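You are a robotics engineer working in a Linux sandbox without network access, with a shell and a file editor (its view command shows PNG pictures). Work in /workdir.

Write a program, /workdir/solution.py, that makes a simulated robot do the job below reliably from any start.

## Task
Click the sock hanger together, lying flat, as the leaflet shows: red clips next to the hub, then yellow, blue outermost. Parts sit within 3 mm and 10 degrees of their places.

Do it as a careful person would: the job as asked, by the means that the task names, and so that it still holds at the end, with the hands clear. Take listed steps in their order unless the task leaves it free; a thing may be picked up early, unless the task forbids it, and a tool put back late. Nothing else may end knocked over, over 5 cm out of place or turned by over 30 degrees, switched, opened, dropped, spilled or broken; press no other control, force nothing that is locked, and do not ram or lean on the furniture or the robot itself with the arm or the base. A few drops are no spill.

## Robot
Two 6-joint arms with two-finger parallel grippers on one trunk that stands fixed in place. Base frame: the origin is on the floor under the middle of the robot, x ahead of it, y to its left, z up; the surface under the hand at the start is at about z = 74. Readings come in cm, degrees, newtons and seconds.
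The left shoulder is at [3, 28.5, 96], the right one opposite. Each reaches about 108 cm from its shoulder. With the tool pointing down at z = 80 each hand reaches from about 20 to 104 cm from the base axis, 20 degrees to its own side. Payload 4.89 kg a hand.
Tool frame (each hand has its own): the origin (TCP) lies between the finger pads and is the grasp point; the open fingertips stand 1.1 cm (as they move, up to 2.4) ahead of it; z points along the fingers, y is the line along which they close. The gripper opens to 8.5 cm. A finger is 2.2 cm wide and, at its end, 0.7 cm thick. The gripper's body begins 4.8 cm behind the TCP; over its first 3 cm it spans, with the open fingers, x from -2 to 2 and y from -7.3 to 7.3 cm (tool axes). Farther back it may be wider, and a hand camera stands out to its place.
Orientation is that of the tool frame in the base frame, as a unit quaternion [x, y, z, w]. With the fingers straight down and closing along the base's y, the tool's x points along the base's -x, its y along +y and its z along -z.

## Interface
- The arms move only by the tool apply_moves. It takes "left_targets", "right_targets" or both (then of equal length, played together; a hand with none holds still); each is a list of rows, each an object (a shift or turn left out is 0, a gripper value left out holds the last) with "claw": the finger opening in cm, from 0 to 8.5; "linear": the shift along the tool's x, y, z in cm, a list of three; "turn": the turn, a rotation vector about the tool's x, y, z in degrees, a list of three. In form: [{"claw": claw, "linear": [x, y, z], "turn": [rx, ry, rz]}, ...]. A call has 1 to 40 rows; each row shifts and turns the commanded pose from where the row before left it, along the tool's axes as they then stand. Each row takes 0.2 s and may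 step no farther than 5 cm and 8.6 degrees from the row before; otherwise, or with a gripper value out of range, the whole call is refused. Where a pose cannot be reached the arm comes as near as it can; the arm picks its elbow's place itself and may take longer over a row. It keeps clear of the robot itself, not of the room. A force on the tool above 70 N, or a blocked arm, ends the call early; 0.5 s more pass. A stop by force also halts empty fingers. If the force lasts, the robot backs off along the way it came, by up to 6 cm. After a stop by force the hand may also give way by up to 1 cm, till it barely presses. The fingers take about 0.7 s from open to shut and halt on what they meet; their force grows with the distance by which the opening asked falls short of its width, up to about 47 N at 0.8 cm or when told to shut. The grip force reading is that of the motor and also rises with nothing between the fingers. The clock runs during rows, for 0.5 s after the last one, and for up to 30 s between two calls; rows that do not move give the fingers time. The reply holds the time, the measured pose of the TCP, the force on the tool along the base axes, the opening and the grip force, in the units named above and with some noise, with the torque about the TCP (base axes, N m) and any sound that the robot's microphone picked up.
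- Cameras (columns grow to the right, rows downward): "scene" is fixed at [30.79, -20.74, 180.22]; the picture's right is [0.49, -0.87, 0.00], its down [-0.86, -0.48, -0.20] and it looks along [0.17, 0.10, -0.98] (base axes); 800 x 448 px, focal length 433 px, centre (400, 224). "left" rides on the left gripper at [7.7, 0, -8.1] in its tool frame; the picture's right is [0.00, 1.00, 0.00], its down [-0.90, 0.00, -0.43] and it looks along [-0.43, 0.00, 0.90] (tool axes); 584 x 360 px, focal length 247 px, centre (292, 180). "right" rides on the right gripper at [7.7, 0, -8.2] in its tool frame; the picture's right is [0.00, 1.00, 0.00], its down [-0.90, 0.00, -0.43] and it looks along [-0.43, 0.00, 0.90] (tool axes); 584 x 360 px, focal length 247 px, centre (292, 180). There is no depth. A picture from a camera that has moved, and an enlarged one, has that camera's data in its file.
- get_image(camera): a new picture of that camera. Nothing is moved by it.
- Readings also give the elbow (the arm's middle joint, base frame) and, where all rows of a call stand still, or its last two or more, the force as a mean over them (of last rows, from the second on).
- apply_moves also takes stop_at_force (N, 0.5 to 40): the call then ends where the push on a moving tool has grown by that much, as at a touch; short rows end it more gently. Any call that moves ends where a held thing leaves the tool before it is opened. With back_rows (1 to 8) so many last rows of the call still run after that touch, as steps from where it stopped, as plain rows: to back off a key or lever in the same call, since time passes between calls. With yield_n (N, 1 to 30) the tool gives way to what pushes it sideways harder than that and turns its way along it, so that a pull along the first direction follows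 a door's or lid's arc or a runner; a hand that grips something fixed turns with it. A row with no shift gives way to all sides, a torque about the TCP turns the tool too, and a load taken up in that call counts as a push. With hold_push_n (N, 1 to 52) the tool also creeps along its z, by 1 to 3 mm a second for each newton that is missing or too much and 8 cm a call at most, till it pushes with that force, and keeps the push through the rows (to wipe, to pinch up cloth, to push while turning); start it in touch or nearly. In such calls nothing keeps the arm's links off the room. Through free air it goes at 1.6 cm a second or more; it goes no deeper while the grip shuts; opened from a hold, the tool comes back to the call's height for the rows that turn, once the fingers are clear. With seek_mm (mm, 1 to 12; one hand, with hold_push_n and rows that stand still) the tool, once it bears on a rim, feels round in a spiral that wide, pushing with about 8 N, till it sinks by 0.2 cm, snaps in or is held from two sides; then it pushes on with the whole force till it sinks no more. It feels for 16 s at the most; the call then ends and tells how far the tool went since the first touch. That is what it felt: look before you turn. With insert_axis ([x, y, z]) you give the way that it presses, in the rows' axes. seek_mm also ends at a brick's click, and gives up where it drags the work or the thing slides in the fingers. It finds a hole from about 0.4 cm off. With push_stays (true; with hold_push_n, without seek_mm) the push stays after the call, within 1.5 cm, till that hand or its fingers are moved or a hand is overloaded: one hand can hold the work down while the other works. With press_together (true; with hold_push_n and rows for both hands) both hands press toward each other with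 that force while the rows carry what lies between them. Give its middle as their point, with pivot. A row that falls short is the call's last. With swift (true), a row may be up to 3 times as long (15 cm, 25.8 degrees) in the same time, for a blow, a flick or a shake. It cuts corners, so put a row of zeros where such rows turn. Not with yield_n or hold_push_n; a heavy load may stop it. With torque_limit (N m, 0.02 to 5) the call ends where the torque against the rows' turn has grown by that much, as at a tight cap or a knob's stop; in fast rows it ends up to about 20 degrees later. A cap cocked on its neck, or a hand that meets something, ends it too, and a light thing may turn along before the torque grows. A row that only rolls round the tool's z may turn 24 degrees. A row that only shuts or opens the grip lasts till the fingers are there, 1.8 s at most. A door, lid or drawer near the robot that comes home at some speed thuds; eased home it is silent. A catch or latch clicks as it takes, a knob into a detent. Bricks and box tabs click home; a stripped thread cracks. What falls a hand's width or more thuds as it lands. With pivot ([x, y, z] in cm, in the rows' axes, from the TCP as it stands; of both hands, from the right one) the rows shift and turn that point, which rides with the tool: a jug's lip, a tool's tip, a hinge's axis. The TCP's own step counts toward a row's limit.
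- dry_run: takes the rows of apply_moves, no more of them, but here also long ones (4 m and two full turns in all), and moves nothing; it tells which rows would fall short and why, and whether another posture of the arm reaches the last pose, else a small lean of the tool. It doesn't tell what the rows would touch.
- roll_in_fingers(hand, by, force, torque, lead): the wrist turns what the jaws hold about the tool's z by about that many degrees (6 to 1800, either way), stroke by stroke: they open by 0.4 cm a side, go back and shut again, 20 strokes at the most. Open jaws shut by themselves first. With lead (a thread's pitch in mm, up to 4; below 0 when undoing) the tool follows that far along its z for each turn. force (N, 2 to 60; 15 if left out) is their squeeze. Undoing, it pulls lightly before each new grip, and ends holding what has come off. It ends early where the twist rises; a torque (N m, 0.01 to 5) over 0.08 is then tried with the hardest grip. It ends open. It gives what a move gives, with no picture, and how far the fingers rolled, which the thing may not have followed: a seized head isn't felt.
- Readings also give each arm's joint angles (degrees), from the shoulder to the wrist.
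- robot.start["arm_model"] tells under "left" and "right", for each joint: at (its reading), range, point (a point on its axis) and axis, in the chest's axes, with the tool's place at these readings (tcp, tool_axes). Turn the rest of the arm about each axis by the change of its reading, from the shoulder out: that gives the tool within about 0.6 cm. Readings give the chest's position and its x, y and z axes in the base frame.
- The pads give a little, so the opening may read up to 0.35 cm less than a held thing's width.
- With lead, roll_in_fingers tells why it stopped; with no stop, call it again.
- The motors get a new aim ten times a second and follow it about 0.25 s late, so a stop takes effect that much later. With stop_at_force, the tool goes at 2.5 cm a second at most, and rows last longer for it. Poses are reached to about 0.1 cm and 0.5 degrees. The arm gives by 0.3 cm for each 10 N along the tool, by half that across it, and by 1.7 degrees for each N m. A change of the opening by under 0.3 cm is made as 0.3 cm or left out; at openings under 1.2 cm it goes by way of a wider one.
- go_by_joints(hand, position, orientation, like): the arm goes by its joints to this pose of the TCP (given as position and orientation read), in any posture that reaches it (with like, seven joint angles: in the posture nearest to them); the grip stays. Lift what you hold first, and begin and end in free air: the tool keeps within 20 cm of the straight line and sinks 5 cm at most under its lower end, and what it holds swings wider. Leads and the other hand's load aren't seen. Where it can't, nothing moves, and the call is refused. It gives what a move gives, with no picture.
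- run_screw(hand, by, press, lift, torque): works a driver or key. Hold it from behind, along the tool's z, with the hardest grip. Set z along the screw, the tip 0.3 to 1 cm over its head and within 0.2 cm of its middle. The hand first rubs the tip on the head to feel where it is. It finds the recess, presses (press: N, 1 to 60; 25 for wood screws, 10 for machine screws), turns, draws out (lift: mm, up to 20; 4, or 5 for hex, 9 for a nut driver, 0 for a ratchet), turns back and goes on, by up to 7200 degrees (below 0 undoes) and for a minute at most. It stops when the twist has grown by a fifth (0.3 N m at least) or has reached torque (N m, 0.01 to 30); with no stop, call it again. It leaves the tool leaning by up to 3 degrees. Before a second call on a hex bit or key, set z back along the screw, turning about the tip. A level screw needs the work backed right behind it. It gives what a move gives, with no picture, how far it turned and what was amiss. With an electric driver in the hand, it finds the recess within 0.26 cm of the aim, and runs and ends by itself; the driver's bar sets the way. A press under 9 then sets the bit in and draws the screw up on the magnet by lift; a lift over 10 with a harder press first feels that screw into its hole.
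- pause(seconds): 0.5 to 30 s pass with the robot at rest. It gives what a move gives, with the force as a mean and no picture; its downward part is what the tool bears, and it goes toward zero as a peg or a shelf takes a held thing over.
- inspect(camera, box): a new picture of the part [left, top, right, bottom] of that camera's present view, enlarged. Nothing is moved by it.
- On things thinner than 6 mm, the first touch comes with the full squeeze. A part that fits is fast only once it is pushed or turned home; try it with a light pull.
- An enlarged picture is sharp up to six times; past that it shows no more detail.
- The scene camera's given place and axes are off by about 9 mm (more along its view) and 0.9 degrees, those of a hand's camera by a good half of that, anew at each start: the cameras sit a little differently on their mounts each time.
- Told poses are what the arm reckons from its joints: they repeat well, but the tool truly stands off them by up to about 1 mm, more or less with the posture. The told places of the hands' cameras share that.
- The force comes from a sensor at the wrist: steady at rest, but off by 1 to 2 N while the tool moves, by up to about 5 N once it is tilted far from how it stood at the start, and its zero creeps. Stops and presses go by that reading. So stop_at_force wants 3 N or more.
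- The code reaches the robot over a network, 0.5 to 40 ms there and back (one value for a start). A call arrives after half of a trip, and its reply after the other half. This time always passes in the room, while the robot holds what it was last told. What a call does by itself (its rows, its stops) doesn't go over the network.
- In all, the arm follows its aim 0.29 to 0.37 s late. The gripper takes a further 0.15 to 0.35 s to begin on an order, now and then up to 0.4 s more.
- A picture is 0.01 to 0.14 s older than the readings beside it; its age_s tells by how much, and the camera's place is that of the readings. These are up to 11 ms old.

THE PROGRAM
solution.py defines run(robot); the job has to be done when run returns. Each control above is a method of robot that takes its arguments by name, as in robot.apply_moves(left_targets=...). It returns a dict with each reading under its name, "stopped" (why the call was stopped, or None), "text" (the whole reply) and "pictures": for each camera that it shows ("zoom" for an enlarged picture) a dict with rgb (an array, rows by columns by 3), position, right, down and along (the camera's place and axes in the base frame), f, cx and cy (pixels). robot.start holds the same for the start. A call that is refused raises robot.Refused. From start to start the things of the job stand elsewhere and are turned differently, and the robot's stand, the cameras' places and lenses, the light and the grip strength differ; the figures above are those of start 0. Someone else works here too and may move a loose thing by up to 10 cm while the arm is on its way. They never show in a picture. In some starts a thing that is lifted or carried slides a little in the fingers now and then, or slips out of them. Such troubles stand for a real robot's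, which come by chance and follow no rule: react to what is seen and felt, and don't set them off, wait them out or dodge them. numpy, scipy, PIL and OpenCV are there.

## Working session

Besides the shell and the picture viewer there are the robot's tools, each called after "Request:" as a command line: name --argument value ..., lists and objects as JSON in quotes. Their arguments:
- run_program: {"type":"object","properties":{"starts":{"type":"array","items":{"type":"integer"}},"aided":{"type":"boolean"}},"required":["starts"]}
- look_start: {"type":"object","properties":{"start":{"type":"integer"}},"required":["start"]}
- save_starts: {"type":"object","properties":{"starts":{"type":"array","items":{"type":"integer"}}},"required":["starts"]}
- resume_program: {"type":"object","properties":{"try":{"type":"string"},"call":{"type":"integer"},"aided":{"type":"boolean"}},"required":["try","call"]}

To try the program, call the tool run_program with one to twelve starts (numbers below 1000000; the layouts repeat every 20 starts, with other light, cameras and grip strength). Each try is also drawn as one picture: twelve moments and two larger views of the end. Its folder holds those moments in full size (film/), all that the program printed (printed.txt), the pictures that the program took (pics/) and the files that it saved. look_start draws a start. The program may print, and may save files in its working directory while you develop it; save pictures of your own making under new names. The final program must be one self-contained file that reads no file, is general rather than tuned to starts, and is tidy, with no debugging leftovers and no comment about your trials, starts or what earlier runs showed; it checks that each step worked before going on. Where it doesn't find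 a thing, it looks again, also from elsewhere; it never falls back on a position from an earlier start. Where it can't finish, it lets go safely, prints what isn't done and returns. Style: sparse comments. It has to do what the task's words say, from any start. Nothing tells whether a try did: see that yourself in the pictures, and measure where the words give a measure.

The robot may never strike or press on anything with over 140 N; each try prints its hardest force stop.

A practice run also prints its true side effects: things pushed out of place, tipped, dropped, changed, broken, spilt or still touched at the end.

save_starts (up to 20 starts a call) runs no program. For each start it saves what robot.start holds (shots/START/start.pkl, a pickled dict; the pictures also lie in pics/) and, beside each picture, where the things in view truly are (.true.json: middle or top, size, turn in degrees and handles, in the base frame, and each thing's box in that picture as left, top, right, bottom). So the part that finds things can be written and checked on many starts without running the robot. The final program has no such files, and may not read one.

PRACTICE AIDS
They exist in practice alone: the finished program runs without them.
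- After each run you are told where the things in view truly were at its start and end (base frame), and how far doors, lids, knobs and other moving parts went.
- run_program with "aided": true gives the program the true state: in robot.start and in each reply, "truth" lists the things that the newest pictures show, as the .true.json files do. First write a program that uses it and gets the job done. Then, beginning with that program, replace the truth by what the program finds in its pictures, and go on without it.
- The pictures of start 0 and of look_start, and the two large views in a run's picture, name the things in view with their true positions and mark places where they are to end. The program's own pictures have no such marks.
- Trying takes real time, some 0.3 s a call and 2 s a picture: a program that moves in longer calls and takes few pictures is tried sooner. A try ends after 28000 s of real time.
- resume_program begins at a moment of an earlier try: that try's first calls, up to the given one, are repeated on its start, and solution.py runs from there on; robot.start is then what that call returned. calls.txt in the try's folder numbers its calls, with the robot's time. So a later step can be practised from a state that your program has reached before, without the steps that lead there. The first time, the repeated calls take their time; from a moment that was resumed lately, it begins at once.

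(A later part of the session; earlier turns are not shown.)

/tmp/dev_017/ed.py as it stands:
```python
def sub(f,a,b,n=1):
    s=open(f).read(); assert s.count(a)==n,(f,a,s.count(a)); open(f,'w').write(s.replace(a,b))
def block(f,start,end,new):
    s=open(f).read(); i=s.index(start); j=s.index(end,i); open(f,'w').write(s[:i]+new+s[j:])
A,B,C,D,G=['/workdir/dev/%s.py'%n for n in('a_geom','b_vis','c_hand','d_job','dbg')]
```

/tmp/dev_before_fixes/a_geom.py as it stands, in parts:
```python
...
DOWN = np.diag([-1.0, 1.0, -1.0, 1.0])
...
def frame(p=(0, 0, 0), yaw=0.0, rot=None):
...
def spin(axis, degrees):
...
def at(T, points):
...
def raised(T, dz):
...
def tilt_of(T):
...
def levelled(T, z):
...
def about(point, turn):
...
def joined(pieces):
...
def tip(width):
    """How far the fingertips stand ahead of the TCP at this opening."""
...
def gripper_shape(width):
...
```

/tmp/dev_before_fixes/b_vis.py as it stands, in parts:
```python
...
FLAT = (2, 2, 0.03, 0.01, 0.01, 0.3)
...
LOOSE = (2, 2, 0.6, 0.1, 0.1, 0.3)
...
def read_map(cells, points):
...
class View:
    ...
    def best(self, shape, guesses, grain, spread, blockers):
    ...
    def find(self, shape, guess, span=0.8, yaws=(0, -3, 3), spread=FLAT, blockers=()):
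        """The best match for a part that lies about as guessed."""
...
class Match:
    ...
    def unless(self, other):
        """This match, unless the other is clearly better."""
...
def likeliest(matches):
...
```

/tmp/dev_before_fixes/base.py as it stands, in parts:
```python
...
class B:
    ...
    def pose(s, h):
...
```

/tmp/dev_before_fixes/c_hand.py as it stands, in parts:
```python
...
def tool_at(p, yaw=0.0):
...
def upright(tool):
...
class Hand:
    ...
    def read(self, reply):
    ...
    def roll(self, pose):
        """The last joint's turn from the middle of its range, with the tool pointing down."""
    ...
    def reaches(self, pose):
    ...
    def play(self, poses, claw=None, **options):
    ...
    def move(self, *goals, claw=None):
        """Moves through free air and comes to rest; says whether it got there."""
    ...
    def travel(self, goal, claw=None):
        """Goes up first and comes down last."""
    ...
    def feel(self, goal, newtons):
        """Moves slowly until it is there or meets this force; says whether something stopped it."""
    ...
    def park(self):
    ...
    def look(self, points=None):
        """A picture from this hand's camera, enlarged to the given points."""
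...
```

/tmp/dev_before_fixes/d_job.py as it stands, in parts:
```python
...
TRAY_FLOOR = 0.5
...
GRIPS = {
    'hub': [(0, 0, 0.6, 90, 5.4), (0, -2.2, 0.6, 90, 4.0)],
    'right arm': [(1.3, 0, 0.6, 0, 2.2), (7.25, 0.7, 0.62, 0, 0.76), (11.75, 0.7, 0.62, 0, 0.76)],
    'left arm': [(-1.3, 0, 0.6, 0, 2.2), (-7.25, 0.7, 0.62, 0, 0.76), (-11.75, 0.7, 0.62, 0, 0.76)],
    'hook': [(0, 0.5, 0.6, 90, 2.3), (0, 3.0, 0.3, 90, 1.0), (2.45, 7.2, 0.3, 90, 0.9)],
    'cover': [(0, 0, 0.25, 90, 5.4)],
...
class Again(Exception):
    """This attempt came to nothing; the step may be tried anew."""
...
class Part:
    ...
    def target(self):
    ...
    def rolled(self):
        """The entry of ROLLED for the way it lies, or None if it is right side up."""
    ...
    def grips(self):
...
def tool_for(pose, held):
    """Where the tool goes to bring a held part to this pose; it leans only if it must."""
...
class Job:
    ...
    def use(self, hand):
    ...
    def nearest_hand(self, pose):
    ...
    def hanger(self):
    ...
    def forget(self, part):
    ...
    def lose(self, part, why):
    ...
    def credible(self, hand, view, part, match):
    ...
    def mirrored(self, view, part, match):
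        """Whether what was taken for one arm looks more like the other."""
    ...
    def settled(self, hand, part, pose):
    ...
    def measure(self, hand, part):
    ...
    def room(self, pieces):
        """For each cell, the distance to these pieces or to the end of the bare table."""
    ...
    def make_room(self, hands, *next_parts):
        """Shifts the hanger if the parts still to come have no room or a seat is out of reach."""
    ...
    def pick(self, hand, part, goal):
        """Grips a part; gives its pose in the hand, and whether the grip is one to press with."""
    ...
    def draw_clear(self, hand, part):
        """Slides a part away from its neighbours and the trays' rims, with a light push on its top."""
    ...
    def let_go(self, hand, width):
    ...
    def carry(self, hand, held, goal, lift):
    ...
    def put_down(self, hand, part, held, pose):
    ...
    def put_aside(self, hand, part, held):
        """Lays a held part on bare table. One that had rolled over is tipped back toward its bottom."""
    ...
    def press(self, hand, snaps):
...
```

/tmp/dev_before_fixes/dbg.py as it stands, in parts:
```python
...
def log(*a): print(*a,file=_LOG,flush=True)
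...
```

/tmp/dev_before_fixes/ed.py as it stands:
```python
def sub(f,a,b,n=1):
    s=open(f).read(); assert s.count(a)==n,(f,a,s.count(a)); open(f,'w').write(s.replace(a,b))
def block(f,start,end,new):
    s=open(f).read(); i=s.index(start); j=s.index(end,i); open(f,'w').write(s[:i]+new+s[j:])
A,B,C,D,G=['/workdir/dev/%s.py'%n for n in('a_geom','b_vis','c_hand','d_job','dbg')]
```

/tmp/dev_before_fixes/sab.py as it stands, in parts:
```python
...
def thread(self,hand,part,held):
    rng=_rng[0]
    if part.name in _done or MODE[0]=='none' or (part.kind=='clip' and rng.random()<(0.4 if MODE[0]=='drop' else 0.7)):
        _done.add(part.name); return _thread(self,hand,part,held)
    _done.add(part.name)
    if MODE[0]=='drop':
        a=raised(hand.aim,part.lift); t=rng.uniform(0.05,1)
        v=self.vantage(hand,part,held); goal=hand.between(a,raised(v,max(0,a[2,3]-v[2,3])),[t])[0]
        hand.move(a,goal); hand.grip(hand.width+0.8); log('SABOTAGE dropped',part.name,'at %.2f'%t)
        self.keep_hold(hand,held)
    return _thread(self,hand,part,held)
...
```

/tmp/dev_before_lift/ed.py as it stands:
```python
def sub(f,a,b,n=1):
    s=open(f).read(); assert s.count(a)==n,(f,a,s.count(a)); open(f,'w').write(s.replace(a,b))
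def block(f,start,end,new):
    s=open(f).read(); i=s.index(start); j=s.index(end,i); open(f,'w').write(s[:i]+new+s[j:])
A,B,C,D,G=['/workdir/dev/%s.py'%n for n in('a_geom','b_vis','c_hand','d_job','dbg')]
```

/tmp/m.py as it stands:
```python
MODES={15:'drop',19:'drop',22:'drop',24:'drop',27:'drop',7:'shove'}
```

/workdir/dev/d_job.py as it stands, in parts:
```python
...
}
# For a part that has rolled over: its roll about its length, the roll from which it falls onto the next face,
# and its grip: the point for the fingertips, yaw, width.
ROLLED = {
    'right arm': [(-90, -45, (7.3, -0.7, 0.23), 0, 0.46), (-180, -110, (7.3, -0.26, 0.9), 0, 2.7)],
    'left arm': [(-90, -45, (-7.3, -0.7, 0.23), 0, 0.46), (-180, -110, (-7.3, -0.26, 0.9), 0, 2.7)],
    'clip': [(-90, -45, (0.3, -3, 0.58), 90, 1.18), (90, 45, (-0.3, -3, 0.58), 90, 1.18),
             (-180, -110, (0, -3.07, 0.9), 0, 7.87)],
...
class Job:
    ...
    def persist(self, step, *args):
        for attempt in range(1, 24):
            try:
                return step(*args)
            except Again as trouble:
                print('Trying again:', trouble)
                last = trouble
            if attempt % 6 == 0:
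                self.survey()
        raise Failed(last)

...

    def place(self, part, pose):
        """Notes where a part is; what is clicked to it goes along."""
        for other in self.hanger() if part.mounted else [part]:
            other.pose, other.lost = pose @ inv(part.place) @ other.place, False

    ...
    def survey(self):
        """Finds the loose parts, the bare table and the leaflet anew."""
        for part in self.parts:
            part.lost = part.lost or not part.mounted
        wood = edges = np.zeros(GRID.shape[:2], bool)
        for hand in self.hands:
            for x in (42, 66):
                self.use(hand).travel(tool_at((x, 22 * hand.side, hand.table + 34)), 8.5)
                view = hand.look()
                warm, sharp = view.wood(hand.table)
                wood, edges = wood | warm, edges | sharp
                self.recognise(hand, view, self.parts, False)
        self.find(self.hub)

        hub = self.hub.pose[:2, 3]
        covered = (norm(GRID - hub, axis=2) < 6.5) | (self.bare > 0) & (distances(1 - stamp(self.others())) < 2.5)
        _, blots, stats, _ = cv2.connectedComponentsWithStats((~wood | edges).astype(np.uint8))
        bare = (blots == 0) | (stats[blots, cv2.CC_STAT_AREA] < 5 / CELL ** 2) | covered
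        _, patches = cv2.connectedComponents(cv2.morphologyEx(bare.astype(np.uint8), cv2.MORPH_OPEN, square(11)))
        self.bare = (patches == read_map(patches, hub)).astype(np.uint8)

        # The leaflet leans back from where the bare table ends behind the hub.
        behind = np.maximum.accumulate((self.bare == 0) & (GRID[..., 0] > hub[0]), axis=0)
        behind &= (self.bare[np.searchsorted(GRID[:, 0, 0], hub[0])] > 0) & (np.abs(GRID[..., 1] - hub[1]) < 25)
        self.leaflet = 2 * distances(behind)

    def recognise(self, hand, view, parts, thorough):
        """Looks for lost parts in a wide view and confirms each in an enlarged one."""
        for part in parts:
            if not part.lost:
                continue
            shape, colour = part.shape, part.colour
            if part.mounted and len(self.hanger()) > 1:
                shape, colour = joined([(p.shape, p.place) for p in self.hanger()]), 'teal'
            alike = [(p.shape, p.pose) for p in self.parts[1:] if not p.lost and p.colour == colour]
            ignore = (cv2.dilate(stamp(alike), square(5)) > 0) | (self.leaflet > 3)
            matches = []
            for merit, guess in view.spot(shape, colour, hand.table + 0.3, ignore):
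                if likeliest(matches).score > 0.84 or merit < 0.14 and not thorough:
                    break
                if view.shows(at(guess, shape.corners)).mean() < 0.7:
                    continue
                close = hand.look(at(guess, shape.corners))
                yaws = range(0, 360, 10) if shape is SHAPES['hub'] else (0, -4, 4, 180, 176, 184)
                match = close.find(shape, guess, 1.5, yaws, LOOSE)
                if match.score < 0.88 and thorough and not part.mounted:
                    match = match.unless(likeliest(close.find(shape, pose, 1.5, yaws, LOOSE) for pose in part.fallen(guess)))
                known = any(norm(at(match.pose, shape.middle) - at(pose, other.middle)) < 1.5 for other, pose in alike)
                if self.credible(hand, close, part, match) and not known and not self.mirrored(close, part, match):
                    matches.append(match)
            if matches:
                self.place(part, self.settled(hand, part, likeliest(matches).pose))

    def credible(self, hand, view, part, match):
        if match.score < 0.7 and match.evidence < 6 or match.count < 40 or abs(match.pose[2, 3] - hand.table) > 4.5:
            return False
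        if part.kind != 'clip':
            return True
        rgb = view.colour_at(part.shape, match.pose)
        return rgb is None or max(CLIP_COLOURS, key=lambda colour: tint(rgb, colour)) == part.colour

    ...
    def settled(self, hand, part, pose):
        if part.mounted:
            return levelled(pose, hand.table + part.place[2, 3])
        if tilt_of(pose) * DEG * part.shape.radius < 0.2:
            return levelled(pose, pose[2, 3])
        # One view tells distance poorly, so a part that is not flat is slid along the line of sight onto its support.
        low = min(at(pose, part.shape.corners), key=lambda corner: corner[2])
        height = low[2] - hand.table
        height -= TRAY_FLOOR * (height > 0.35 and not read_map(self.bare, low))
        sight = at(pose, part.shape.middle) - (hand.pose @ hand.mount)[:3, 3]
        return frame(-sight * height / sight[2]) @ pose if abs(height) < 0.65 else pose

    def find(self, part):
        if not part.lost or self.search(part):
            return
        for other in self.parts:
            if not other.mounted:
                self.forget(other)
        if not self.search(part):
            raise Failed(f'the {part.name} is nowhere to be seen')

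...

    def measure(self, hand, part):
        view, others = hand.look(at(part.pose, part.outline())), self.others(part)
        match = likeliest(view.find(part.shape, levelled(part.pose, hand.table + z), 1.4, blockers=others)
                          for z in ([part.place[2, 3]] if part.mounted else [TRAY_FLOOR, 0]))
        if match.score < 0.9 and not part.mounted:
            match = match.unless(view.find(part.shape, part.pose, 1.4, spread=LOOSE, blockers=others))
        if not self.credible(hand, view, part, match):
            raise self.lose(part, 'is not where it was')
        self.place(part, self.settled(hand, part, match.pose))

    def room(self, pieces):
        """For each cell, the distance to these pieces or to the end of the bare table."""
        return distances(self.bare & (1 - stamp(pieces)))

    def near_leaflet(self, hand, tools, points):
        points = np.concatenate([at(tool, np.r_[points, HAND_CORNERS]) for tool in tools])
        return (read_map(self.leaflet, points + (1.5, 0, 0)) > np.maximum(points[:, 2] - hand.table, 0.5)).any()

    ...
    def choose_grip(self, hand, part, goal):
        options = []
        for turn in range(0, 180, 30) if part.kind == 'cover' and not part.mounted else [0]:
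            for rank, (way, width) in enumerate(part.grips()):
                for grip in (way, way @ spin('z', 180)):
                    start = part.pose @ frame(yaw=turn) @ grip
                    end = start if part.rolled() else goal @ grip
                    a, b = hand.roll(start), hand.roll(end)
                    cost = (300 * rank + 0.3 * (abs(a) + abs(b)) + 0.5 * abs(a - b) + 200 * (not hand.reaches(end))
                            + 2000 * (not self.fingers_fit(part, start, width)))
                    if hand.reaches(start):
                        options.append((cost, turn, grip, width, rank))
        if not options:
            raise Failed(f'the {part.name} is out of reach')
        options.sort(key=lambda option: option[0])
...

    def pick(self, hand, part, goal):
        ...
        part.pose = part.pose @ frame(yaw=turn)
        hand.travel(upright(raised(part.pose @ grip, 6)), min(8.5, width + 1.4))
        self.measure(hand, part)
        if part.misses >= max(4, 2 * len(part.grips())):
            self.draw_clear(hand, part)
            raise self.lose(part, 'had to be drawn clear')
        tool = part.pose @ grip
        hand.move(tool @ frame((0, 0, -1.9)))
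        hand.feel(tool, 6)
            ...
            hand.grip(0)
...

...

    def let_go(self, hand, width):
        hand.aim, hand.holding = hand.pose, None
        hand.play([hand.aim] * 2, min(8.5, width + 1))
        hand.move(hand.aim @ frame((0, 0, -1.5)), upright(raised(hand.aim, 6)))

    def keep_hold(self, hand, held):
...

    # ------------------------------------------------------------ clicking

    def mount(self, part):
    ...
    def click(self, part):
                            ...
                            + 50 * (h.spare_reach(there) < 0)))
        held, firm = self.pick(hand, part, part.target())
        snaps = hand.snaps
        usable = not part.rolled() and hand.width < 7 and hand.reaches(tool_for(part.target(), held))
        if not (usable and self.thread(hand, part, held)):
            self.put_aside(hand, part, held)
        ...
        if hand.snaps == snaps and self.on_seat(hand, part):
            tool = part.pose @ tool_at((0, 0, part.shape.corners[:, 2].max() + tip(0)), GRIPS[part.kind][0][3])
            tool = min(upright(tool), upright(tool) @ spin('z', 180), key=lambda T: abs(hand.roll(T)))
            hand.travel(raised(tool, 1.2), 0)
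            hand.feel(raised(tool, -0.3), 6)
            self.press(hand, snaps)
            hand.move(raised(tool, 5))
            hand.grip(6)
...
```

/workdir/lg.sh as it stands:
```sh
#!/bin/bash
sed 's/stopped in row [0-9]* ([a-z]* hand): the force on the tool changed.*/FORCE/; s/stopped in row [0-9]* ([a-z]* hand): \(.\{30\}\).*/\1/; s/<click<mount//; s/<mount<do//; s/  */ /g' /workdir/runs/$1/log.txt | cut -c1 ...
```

```bash
cd /workdir; cat > /tmp/e1.py <<'EOF'
exec(open('/workdir/dev/ed.py').read())
# --- rolled grips
sub(D,"""# For a part that has rolled over: its roll about its length, the roll from which it falls onto the next face,
# and its grip: the point for the fingertips, yaw, width.
ROLLED = {
    'right arm': [(-90, -45, (7.3, -0.7, 0.23), 0, 0.46), (-180, -110, (7.3, -0.26, 0.9), 0, 2.7)],
    'left arm': [(-90, -45, (-7.3, -0.7, 0.23), 0, 0.46), (-180, -110, (-7.3, -0.26, 0.9), 0, 2.7)],
""","""# For a part that has rolled over: its roll about its length, the roll at which it is given up again,
# and its grip: the point for the fingertips, yaw, width.
ROLLED = {
    'right arm': [(-90, -45, (7.3, -0.7, 0.23), 0, 0.46), (-180, -130, (0.2, 0, 1.1), 0, 2.2)],
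    'left arm': [(-90, -45, (-7.3, -0.7, 0.23), 0, 0.46), (-180, -130, (-0.2, 0, 1.1), 0, 2.2)],
""")
sub(D,"range(1, 24)","range(1, 32)"); sub(D,"attempt % 6","attempt % 8")
sub(D,"""    def place(self, part, pose):
""","""    def whole(self, part):
        \"\"\"Its shape, with all that is clicked to it.\"\"\"
        if part.mounted and len(self.hanger()) > 1:
            return joined([(p.shape, inv(part.place) @ p.place) for p in self.hanger()])
        return part.shape

    def place(self, part, pose):
""")
sub(D,"""        \"\"\"Finds the loose parts, the bare table and the leaflet anew.\"\"\"
        for part in self.parts:
            part.lost = part.lost or not part.mounted
""","""        \"\"\"Finds the parts, the bare table and the leaflet anew.\"\"\"
        for part in self.parts:
            part.lost = True
        if self.hub.pose is not None:
            self.find(self.hub)
""")
sub(D,"""            shape, colour = part.shape, part.colour
            if part.mounted and len(self.hanger()) > 1:
                shape, colour = joined([(p.shape, p.place) for p in self.hanger()]), 'teal'
""","""            shape = self.whole(part)
            colour = part.colour if shape is part.shape else 'teal'
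""")
sub(D,"""                if self.credible(hand, close, part, match) and not known and not self.mirrored(close, part, match):
                    matches.append(match)
""","""                if known or abs(match.pose[2, 3] - hand.table) > 4.5:
                    continue
                if self.credible(close, part, match) and not self.mirrored(close, part, match):
                    matches.append(match)
""")
sub(D,"""    def credible(self, hand, view, part, match):
        if match.score < 0.7 and match.evidence < 6 or match.count < 40 or abs(match.pose[2, 3] - hand.table) > 4.5:
""","""    def credible(self, view, part, match):
        if match.score < 0.7 and match.evidence < 6 or match.count < 40:
""")
block(D,"        # One view tells distance poorly","    def find(self, part):","""        return self.supported(hand, part, pose)

    def supported(self, hand, part, pose):
        \"\"\"One view tells distance poorly, so a pose is slid along the line of sight onto the table or a tray.\"\"\"
        low = min(at(pose, part.shape.corners), key=lambda corner: corner[2])
        height = low[2] - hand.table
        height -= TRAY_FLOOR * (height > 0.35 and not read_map(self.bare, low))
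        sight = at(pose, part.shape.middle) - (hand.pose @ hand.mount)[:3, 3]
        return frame(-sight * height / sight[2]) @ pose if abs(height) < 0.65 else pose

""")
block(D,"    def measure(self, hand, part):","    def room(self, pieces):","""    def measure(self, hand, part):
        shape, others = self.whole(part), self.others(*self.hanger() if part.mounted else [part])
        others += [(gripper_shape(other.width), other.pose) for other in self.hands if other.holding]
        view = hand.look(at(part.pose, shape.point))
        match = likeliest(view.find(shape, levelled(part.pose, hand.table + z), 1.4, blockers=others)
                          for z in ([part.place[2, 3]] if part.mounted else [TRAY_FLOOR, 0]))
        if match.score < 0.9 and not part.mounted:
            match = match.unless(view.find(shape, part.pose, 1.4, spread=LOOSE, blockers=others))
            if part.kind == 'clip':  # it looks much the same from beneath, but would then hover or be sunk
                flipped = view.find(shape, match.pose @ about(shape.middle, spin('y', 180)), spread=LOOSE, blockers=others)
                match = max(match, flipped, key=lambda way: view.best(
                    shape, [self.supported(hand, part, way.pose)], 0.1, FLAT, others).evidence)
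        if not self.credible(view, part, match):
            raise self.lose(part, 'is not where it was')
        self.place(part, self.settled(hand, part, match.pose))

""")
sub(D,"""                    start = part.pose @ frame(yaw=turn) @ grip
                    end = start if part.rolled() else goal @ grip
""","""                    start, end = part.pose @ frame(yaw=turn) @ grip, goal @ grip
""")
sub(D,"""        hand.travel(upright(raised(part.pose @ grip, 6)), min(8.5, width + 1.4))
        self.measure(hand, part)
        if part.misses >= max(4, 2 * len(part.grips())):
            self.draw_clear(hand, part)
            raise self.lose(part, 'had to be drawn clear')
        tool = part.pose @ grip
""","""        hand.travel(part.pose @ grip @ frame((0, 0, -6)), min(8.5, width + 1.4))
        self.measure(hand, part)
        tool = part.pose @ grip
        if tilt_of(tool @ DOWN) > 60:
            raise Again(f'the {part.name} lies another way up')
        if part.misses >= 2 * len(part.grips()):
            self.draw_clear(hand, part)
            raise self.lose(part, 'had to be drawn clear')
""")
sub(D,"""    def let_go(self, hand, width):
        hand.aim, hand.holding = hand.pose, None
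        hand.play([hand.aim] * 2, min(8.5, width + 1))
        hand.move(hand.aim @ frame((0, 0, -1.5)), upright(raised(hand.aim, 6)))
""","""    def let_go(self, hand, width, back=1.5):
        hand.aim, hand.holding = hand.pose, None
        hand.play([hand.aim] * 2, min(8.5, width + 1))
        away = hand.aim @ frame((0, 0, -back))
        hand.move(away, upright(raised(away, 4.5)))
""")
sub(D,"""    # ------------------------------------------------------------ clicking
""","""    def hand_over(self, giver, part):
        \"\"\"Holds out an arm that lay on its back, for the other hand to take by its edge and turn further.\"\"\"
        taker = next(hand for hand in self.hands if hand is not giver)
        meeting = frame((self.hub.pose[0, 3] - 6, 0, giver.table + 6), 90 + 90 * giver.side)
        meeting = meeting @ spin(part.along, part.rolled()[1]) @ frame(-part.shape.middle)
        held, _ = self.pick(giver, part, meeting)
        source = part.pose
        self.carry(giver, held, meeting @ inv(held), part.lift)
        part.pose = giver.pose @ held
        try:
            taken, _ = self.pick(taker, part, part.pose)
        except Again:
            taker.park()
            self.put_down(giver, part, held, source)
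            raise
        self.let_go(giver, giver.width, back=12)
        self.use(taker)
        return taker, taken

    def turn_up(self, hand, part):
        if 'arm' in part.kind and tilt_of(part.pose) > 135:
            hand, held = self.hand_over(hand, part)
        else:
            held, _ = self.pick(hand, part, part.pose)
        self.put_aside(hand, part, held)

    # ------------------------------------------------------------ clicking
""")
sub(D,"""        self.find(self.hub)
        self.find(part)
        self.make_room(self.hands, part)
""","""        if part.lost:  # the hanger may have moved with it
            self.forget(self.hub)
        self.find(self.hub)
        self.find(part)
        self.make_room(self.hands, part)
""")
sub(D,"""        held, firm = self.pick(hand, part, part.target())
        snaps = hand.snaps
        usable = not part.rolled() and hand.width < 7 and hand.reaches(tool_for(part.target(), held))
""","""        if part.rolled():
            self.turn_up(hand, part)
            raise self.lose(part, 'had rolled over')
        held, firm = self.pick(hand, part, part.target())
        snaps = hand.snaps
        usable = hand.width < 7 and hand.reaches(tool_for(part.target(), held))
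""")
sub(D,"""            tool = part.pose @ tool_at((0, 0, part.shape.corners[:, 2].max() + tip(0)), GRIPS[part.kind][0][3])
            tool = min(upright(tool), upright(tool) @ spin('z', 180), key=lambda T: abs(hand.roll(T)))
            hand.travel(raised(tool, 1.2), 0)
            hand.feel(raised(tool, -0.3), 6)
            self.press(hand, snaps)
""","""            tool = part.target() @ tool_at((0, 0, part.shape.corners[:, 2].max() + tip(0)), GRIPS[part.kind][0][3])
            tool = min(tool, tool @ spin('z', 180), key=lambda T: abs(hand.roll(T)))
            hand.travel(raised(tool, 1.4), 0)
            hand.feel(raised(tool, -0.3), 6)
            if hand.pose[2, 3] - tool[2, 3] < 0.35:
                self.press(hand, snaps)
""")
EOF
python3 /tmp/e1.py; grep -n "def _a(j,r,who,hand,part)" dev/dbg.py; grep -h "feel<click\|r feel \|l feel " runs/0{16,20,22,23,24}_*/log.txt | grep "w 0.0" | grep -v calibrate | awk '{print}' | sed 's/.*miss \[\([^]]*\)\].*/\1/' | awk '{print $3}' | sort -n | tr '\n' ' '
```

```text
56:def _a(j,r,who,hand,part): log('  CHECK',part.name,r)
0.28 0.28 0.28 0.29 0.29 0.29 0.3 0.3 0.3 0.3 0.32 0.32 0.33 0.36 0.36 0.36 0.61 0.64 0.64 0.66 
```

```bash
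cd /workdir; cat > /tmp/e2.py <<'EOF'
exec(open('/workdir/dev/ed.py').read())
sub(D,"if part.misses >= 2 * len(part.grips()):","if part.misses >= (2 if part.rolled() else 6):")
EOF
python3 /tmp/e2.py; cat >> dev/sab.py <<'EOF'
_click=Job.click; _tries={}
def click(self,part):
    if MODE[0]=='flip' and 'arm' in part.kind and _tries.get(part.name,0)<4:
        self.find(self.hub); self.find(part)
        if tilt_of(part.pose)>135: _tries[part.name]=9; log('SABOTAGE on its back',part.name)
        else:
            _tries[part.name]=_tries.get(part.name,0)+1
            hand=self.use(self.nearest_hand(part.pose)); roll=-158 if part.rolled() else -72
            held,_=self.pick(hand,part,part.pose)
            part.rolled=lambda:(0,roll)
            try: self.put_aside(hand,part,held)
            finally: del part.rolled
            raise self.lose(part,'SABOTAGE rolled %d'%roll)
    return _click(self,part)
Job.click=click
EOF
sed -i "s/if part.name in _done or MODE\[0\]=='none' or/if part.name in _done or MODE[0] in('none','flip') or/" dev/sab.py
echo "MODES={15:'drop',19:'drop',22:'drop',24:'drop',27:'drop',7:'shove',3:'flip',8:'flip',12:'flip'}" > /tmp/m.py; ./mk.sh dev/sab.py /tmp/m.py
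```

```text
1417 solution.py
```

Request:
run_program --starts '[19,24,3,8]'

```text
start 19: the program ran to its end; ended at 1103 s after 585 calls; force stops 0; side effects: none; picture: runs/025_start19/film.png
truly, at the start (base frame, cm): hanger hub middle [67.2, 5.4, 75.0], turned -76.0 degrees; left hanger arm middle [60.6, 45.6, 75.2], turned -3.0 degrees; right hanger arm middle [59.9, 40.2, 75.2], turned -3.0 degrees; hanger hook middle [65.7, 34.1, 75.2], turned -93.0 degrees; hub cover middle [55.2, 33.6, 75.0], turned 154.0 degrees; red sock clip middle [68.3, -17.8, 75.1], turned -89.0 degrees; yellow sock clip middle [55.6, -28.4, 75.1], turned -89.0 degrees; blue sock clip middle [55.4, -23.2, 75.1], turned -89.0 degrees; red sock clip middle [68.6, -28.1, 75.1], turned -89.0 degrees; yellow sock clip middle [55.3, -18.0, 75.1], turned -89.0 degrees; blue sock clip middle [68.4, -22.9, 75.1], turned -89.0 degrees; grey clip tray middle [60.7, -23.1, 74.5], turned -89.0 degrees; grey arm tray middle [60.0, 39.7, 74.5], turned -93.0 degrees; sock hanger leaflet middle [90.8, 8.5, 87.3], turned -77.0 degrees
truly, at the end (base frame, cm): hanger hub middle [63.9, 8.3, 75.1], turned -77.0 degrees; left hanger arm middle [61.4, 17.4, 74.7], turned -77.0 degrees; right hanger arm middle [65.8, -0.9, 74.7], turned -77.0 degrees; hanger hook middle [70.5, 9.8, 74.7], turned -77.0 degrees; hub cover middle [63.9, 8.3, 76.0], turned 49.0 degrees; red sock clip middle [61.7, 0.4, 74.6], turned -76.0 degrees; yellow sock clip middle [57.4, 18.7, 74.6], turned -77.0 degrees; blue sock clip middle [56.4, 23.0, 74.6], turned -76.0 degrees; red sock clip middle [58.5, 14.3, 74.6], turned -77.0 degrees; yellow sock clip middle [62.8, -3.9, 74.6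], turned -77.0 degrees; blue sock clip middle [63.8, -8.3, 74.6], turned -77.0 degrees; grey arm tray middle [60.0, 39.7, 74.5], turned -93.0 degrees; grey clip tray middle [60.7, -23.1, 74.5], turned -89.0 degrees
Trying again: the right arm is not where it was
Trying again: the right arm slipped out
Trying again: the right arm had rolled over
Trying again: the left arm slipped out
Trying again: the hook slipped out
Trying again: the cover slipped out
Trying again: the red clip of the right arm slipped out
Trying again: the fingers did not get the red clip of the right arm
Trying again: the fingers did not get the red clip of the right arm
Trying again: the red clip of the right arm needs another grip
Trying again: the red clip of the left arm slipped out
Trying again: the red clip of the left arm had rolled over
Trying again: the fingers did not get the red clip of the left arm
Trying again: the red clip of the left arm had rolled over
Trying again: the red clip of the left arm had rolled over
Trying again: the yellow clip of the left arm slipped out
Trying again: the yellow clip of the left arm had rolled over
Trying again: the blue clip of the right arm slipped out
The hanger is clicked together.

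start 24: the program ran to its end; ended at 878 s after 484 calls; force stops 0; side effects: none; picture: runs/025_start24/film.png
truly, at the start (base frame, cm): hanger hub middle [63.5, 6.3, 75.0], turned -87.0 degrees; left hanger arm middle [65.5, 46.2, 75.2], turned -2.0 degrees; right hanger arm middle [65.0, 40.8, 75.2], turned -2.0 degrees; hanger hook middle [71.0, 34.8, 75.2], turned -92.0 degrees; hub cover middle [57.5, 35.2, 75.0], turned -92.0 degrees; red sock clip middle [69.7, -17.9, 75.1], turned -92.0 degrees; yellow sock clip middle [56.3, -27.7, 75.1], turned -92.0 degrees; blue sock clip middle [56.5, -22.5, 75.1], turned -92.0 degrees; red sock clip middle [69.3, -28.3, 75.1], turned -92.0 degrees; yellow sock clip middle [56.8, -17.3, 75.1], turned -92.0 degrees; blue sock clip middle [69.5, -23.1, 75.1], turned -92.0 degrees; grey clip tray middle [61.8, -22.7, 74.5], turned -92.0 degrees; grey arm tray middle [65.2, 40.2, 74.5], turned -92.0 degrees
truly, at the end (base frame, cm): hanger hub middle [64.0, 6.8, 75.1], turned -84.0 degrees; left hanger arm middle [62.8, 16.2, 74.7], turned -84.0 degrees; right hanger arm middle [64.7, -2.6, 74.7], turned -85.0 degrees; hanger hook middle [70.8, 7.5, 74.7], turned -84.0 degrees; hub cover middle [64.0, 6.8, 76.0], turned 168.0 degrees; red sock clip middle [60.8, -0.6, 74.6], turned -85.0 degrees; yellow sock clip middle [61.3, -5.1, 74.6], turned -84.0 degrees; blue sock clip middle [61.7, -9.6, 74.6], turned -85.0 degrees; red sock clip middle [59.5, 13.5, 74.6], turned -85.0 degrees; yellow sock clip middle [59.0, 18.0, 74.6], turned -84.0 degrees; blue sock clip middle [58.6, 22.5, 74.6], turned -85.0 degrees; grey arm tray middle [65.2, 40.2, 74.5], turned -92.0 degrees; grey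 clip tray middle [61.8, -22.7, 74.5], turned -92.0 degrees
Trying again: the right arm is not where it was
Trying again: the right arm slipped out
Trying again: the fingers did not get the right arm
Trying again: the fingers did not get the right arm
Trying again: the fingers did not get the right arm
Trying again: the left arm slipped out
Trying again: the hook slipped out
Trying again: the cover slipped out
Trying again: the red clip of the right arm slipped out
Trying again: the red clip of the left arm slipped out
Trying again: the red clip of the left arm did not click
Trying again: the yellow clip of the left arm slipped out
Trying again: the blue clip of the left arm slipped out
The hanger is clicked together.

start 3: the program ran to its end; ended at 722 s after 405 calls; force stops 0; side effects: none; picture: runs/025_start3/film.png
truly, at the start (base frame, cm): hanger hub middle [56.1, 5.8, 75.0], turned -95.0 degrees; left hanger arm middle [51.7, 46.0, 75.2], turned 0.0 degrees; right hanger arm middle [51.3, 40.6, 75.2], turned 0.0 degrees; hanger hook middle [57.4, 34.7, 75.2], turned -90.0 degrees; hub cover middle [44.0, 34.8, 75.0], turned -90.0 degrees; red sock clip middle [59.2, -17.3, 75.1], turned -91.0 degrees; yellow sock clip middle [46.1, -27.4, 75.1], turned -91.0 degrees; blue sock clip middle [46.1, -22.2, 75.1], turned -91.0 degrees; red sock clip middle [59.0, -27.7, 75.1], turned -91.0 degrees; yellow sock clip middle [46.2, -17.0, 75.1], turned -91.0 degrees; blue sock clip middle [59.1, -22.5, 75.1], turned -91.0 degrees; grey clip tray middle [51.4, -22.3, 74.5], turned -91.0 degrees; grey arm tray middle [51.5, 40.0, 74.5], turned -90.0 degrees; sock hanger leaflet middle [82.7, 3.5, 87.3], turned -91.0 degrees
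truly, at the end (base frame, cm): hanger hub middle [53.1, 13.0, 75.1], turned -51.0 degrees; left hanger arm middle [46.9, 20.2, 74.7], turned -51.0 degrees; right hanger arm middle [58.9, 5.6, 74.7], turned -51.0 degrees; hanger hook middle [58.4, 17.4, 74.7], turned -51.0 degrees; hub cover middle [53.1, 13.0, 76.0], turned -144.0 degrees; red sock clip middle [54.6, 5.1, 74.6], turned -50.0 degrees; yellow sock clip middle [42.7, 19.5, 74.6], turned -51.0 degrees; blue sock clip middle [60.3, -1.9, 74.6], turned -50.0 degrees; red sock clip middle [45.6, 16.1, 74.6], turned -51.0 degrees; yellow sock clip middle [57.5, 1.6, 74.6], turned -50.0 degrees; blue sock clip middle [39.9, 23.0, 74.6], turned -51.0 degrees; grey arm tray middle [51.5, 40.0, 74.5], turned -90.0 degrees; grey clip tray middle [51.4, -22.3, 74.5], turned -91.0 degrees
Trying again: the hub is not where it was
Trying again: the right arm SABOTAGE rolled -72
Trying again: the right arm SABOTAGE rolled -72
Trying again: the right arm SABOTAGE rolled -72
Trying again: the right arm slipped out
Trying again: the left arm SABOTAGE rolled -72
Trying again: the left arm slipped out
Trying again: the left arm slipped out
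Trying again: the left arm had rolled over
The hanger is clicked together.

start 8: the program ran to its end; ended at 788 s after 385 calls; force stops 0; side effects: none; picture: runs/025_start8/film.png
truly, at the start (base frame, cm): hanger hub middle [60.7, -8.9, 75.0], turned -95.0 degrees; left hanger arm middle [55.9, 31.3, 75.2], turned 5.0 degrees; right hanger arm middle [56.0, 25.9, 75.2], turned 5.0 degrees; hanger hook middle [63.2, 19.9, 75.2], turned 88.0 degrees; hub cover middle [49.2, 19.5, 75.0], turned -85.0 degrees; red sock clip middle [63.9, -34.0, 75.1], turned -92.0 degrees; yellow sock clip middle [50.6, -44.0, 75.1], turned -92.0 degrees; blue sock clip middle [50.7, -38.8, 75.1], turned -92.0 degrees; red sock clip middle [63.6, -44.4, 75.1], turned -92.0 degrees; yellow sock clip middle [50.9, -33.6, 75.1], turned -92.0 degrees; blue sock clip middle [63.7, -39.2, 75.1], turned -92.0 degrees; grey clip tray middle [56.0, -39.0, 74.5], turned -92.0 degrees; grey arm tray middle [56.3, 25.3, 74.5], turned -85.0 degrees; sock hanger leaflet middle [86.0, -0.9, 87.3], turned -84.0 degrees
truly, at the end (base frame, cm): hanger hub middle [58.0, -7.2, 75.1], turned -97.0 degrees; left hanger arm middle [58.8, 2.1, 74.7], turned -97.0 degrees; right hanger arm middle [56.6, -16.5, 74.7], turned -97.0 degrees; hanger hook middle [64.8, -8.0, 74.7], turned -96.0 degrees; hub cover middle [58.0, -7.2, 76.0], turned -175.0 degrees; red sock clip middle [53.3, -13.9, 74.6], turned -96.0 degrees; yellow sock clip middle [52.8, -18.3, 74.6], turned -97.0 degrees; blue sock clip middle [52.3, -22.8, 74.6], turned -96.0 degrees; red sock clip middle [55.0, 0.2, 74.6], turned -96.0 degrees; yellow sock clip middle [55.5, 4.7, 74.6], turned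 -97.0 degrees; blue sock clip middle [56.0, 9.2, 74.6], turned -97.0 degrees; grey clip tray middle [56.0, -39.0, 74.5], turned -92.0 degrees; grey arm tray middle [56.2, 25.3, 74.5], turned -85.0 degrees
Trying again: the right arm SABOTAGE rolled -72
Trying again: the right arm SABOTAGE rolled -72
Trying again: the right arm SABOTAGE rolled -72
Trying again: the right arm SABOTAGE rolled -72
Trying again: the left arm SABOTAGE rolled -72
Trying again: the left arm SABOTAGE rolled -72
Trying again: the left arm SABOTAGE rolled -72
Trying again: the left arm slipped out
The hanger is clicked together.
```

```bash
cd /workdir; grep -c hand_over runs/025_*/log.txt; for s in 19 24; do W=170 ./lg.sh 025_start$s | grep -B8 -A8 -m1 "is not where"; echo; done; W=170 ./lg.sh 025_start3 | grep -B6 -A4 -m1 "is not where"
```

```text
runs/025_start19/log.txt:9
runs/025_start24/log.txt:0
runs/025_start3/log.txt:4
runs/025_start8/log.txt:0
 t143 r move<travel<survey [ 42.11 -22.02 108.01] yaw 0 miss [ 0.11 -0.02 0.03] F [ 0. -0.3 -0.2] w 8.53 
 t146 r move<travel<survey [ 66.13 -21.97 107.95] yaw -0 miss [ 0.13 0.03 -0.03] F [0. 0.5 0.1] w 8.53 
survey lost []
 t150 r move<travel<park [ 45.11 -50.08 105.98] yaw 0 miss [ 0.11 -0.08 0. ] F [-0.2 -0.1 -0.1] w 8.53 
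 t153 l move<travel<pick [53.94 40.8 83.12] yaw -4 miss [-0. 0. -0.02] F [ 0.1 0.3 -0.2] w 3.63 
 ov087 measure right arm score 0.55 n 357 moved [-0.64 -0.68 0.00 | 0.0 -0.0 -0.2] at [51.96 40.24 74.47] yaw -3.8 tilt 0.0
 ov088 measure right arm score 0.38 n 371 moved [-0.20 -0.66 0.00 | -0.1 -0.1 -0.6] at [52.41 40.23 73.97] yaw -4.1 tilt 0.2
 ov089 measure right arm score 0.51 n 352 moved [-0.68 -0.68 0.24 | -0.0 -0.9 -0.2] at [51.93 40.25 74.38] yaw -3.8 tilt 0.9
>>> Trying again: the right arm is not where it was
 t158 l move<travel<search [60.01 8.35 89.91] yaw 0 miss [-0.02 0.02 -0.06] F [-0.1 -0.1 -0.6] w 8.53 
 ov090 recognise hub score 0.89 n 289 moved [0.28 0.08 -0.32 | -0.1 0.2 -75.0] at [63.03 8.33 73.95] yaw -75.0 tilt 0.2
 t162 l move<travel<search [56.92 40.25 89.9 ] yaw 0 miss [ 0. 0.07 -0.07] F [-0.2 -0.2 -0.1] w 8.53 
 ov091 recognise right arm score 0.83 n 350 moved [-0.05 -0.04 0.13 | -0.5 -0.3 0.8] at [47.44 40.56 74.39] yaw -3.8 tilt 0.6
 ov092 recognise right arm score 0.83 n 350 moved [-0.05 -0.04 0.13 | -0.5 -0.3 0.8] at [47.44 40.56 74.39] yaw -3.8 tilt 0.6
 ov093 recognise right arm score 0.84 n 350 moved [-0.11 -0.04 0.21 | -0.6 4.1 0.9] at [47.44 40.56 74.33] yaw -3.8 tilt 0.8
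 ov094 recognise right arm score 0.85 n 349 moved [0.07 -0.04 -1.00 | -0.3 -4.3 0.8] at [47.45 40.56 74.55] yaw -3.8 tilt 0.5
 ov095 recognise right arm score 0.68 n 301 moved [-0.05 0.17 -0.13 | 14.6 -0.1 0.9] at [47.44 40.46 74.45] yaw -3.8 tilt 5.4

 ov085 measure right arm score 0.88 n 416 moved [0.34 -0.15 0.02 | -0.4 -1.0 0.5] at [57.93 41.29 74.01] yaw -1.3 tilt 1.1
 t146 l move<pick<click [58.99 41.32 79.39] yaw -2 miss [0. 0.02 0.01] F [0. 0. 1.3] w 3.56 
 t148 l feel<pick<click [59. 41.32 78.17] yaw -2 miss [0.01 0.02 0.69] F [ 0. -0.1 1.8] w 3.56 FORCE
 t149 l let_go<pick<click [58.99 41.34 78.2 ] yaw -1 miss [-0.01 0.02 0.03] F [ 0.3 -0.6 2.9] w 3.16 
 t151 l move<let_go<pick [58.99 41.3 84.12] yaw -1 miss [-0.01 -0.02 -0.05] F [0. 0.2 0.3] w 3.16 
 ov086 measure right arm score 0.45 n 367 moved [1.20 0.99 -0.00 | 0.1 0.1 0.2] at [58.92 42.29 74.48] yaw -1.2 tilt 0.2
 ov087 measure right arm score 0.39 n 371 moved [1.42 1.03 0.00 | -0.1 -0.1 -0.2] at [59.14 42.32 73.99] yaw -1.6 tilt 0.1
 ov088 measure right arm score 0.46 n 367 moved [1.19 1.00 0.04 | 0.8 0.4 0.1] at [58.91 42.3 74.52] yaw -1.2 tilt 0.9
>>> Trying again: the right arm is not where it was
 t156 l move<travel<search [60.59 6.44 89.92] yaw -0 miss [ 0.1 0. -0.07] F [-0.1 0.7 0.4] w 8.51 
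 ov089 recognise hub score 0.93 n 296 moved [0.24 -0.04 -0.29 | -0.0 0.1 -86.4] at [63.49 6.46 73.99] yaw -86.4 tilt 0.1
 t160 l move<travel<search [61.91 40.87 89.92] yaw 0 miss [-0.07 -0.03 -0.07] F [ 0. -0.2 0.3] w 8.51 
 ov090 recognise right arm score 0.90 n 355 moved [-0.07 0.14 0.15 | 0.4 -0.2 -1.3] at [54.88 42.39 74.44] yaw -1.3 tilt 0.5
 ov091 mirrored left arm score 0.62 n 346 moved [-0.04 -0.02 -0.19 | -0.8 0.7 -0.1] at [69.44 42.03 74.3 ] yaw -1.4 tilt 0.6
 t164 l move<travel<pick [56.13 42.32 83.4 ] yaw -1 miss [-0.05 -0.04 -0.04] F [-0.3 0.3 0.9] w 3.56 
 ov092 measure right arm score 0.96 n 417 moved [0.02 0.01 -0.00 | 0.1 0.1 0.0] at [54.9 42.4 74.48] yaw -1.3 tilt 0.1
 ov093 measure right arm score 0.80 n 417 moved [0.26 -0.02 0.02 | -0.3 -1.0 0.1] at [55.14 42.37 74. ] yaw -1.3 tilt 1.1

 t67 l feel<pick<make_room [55.99 5.88 76.53] yaw -5 miss [-0. 0.01 -0.06] F [ 0.1 0.5 -0.1] w 6.88 
 t69 l grip<pick<make_room [56. 5.88 76.54] yaw -5 miss [ 0.01 0.01 -0.05] F [0. 0.3 0. ] w 0.0 
 ov045 pick held hub score 0.03 n 34 moved [0.00 2.73 0.81 | 30.0 -0.0 -0.0]
 t71 l let_go<pick<make_room [56. 5.88 76.54] yaw -5 miss [0. 0. 0.] F [ 0.2 0.3 -0.1] w 6.4 
 t73 l move<let_go<pick [55.99 5.88 82.51] yaw -5 miss [-0.01 0. -0.03] F [ 0. 0.4 -0.3] w 6.4 
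 ov046 measure hub score 0.05 n 274 moved [-1.22 -1.55 0.00 | 0.0 0.0 2.5] at [54.56 7.21 73.98] yaw -92.4 tilt 0.0
>>> Trying again: the hub is not where it was
 t76 l move<travel<search [52.99 5.86 89.98] yaw -0 miss [-0. -0.01 0. ] F [0.4 0.2 0. ] w 8.48 
 ov047 recognise hub score 0.83 n 328 moved [0.23 -0.06 -0.31 | -0.0 -0.0 -93.7] at [52.48 12.94 73.97] yaw -93.7 tilt 0.0
 ov048 recognise hub score 0.15 n 282 moved [1.44 -1.28 0.09 | -0.5 1.4 166.7] at [75.44 2.47 74.37] yaw 166.7 tilt 1.0
 ov049 recognise hub score 0.08 n 286 moved [0.19 1.70 -0.15 | -1.9 -2.0 -61.1] at [52.94 27.95 74.13] yaw -61.1 tilt 2.6
```

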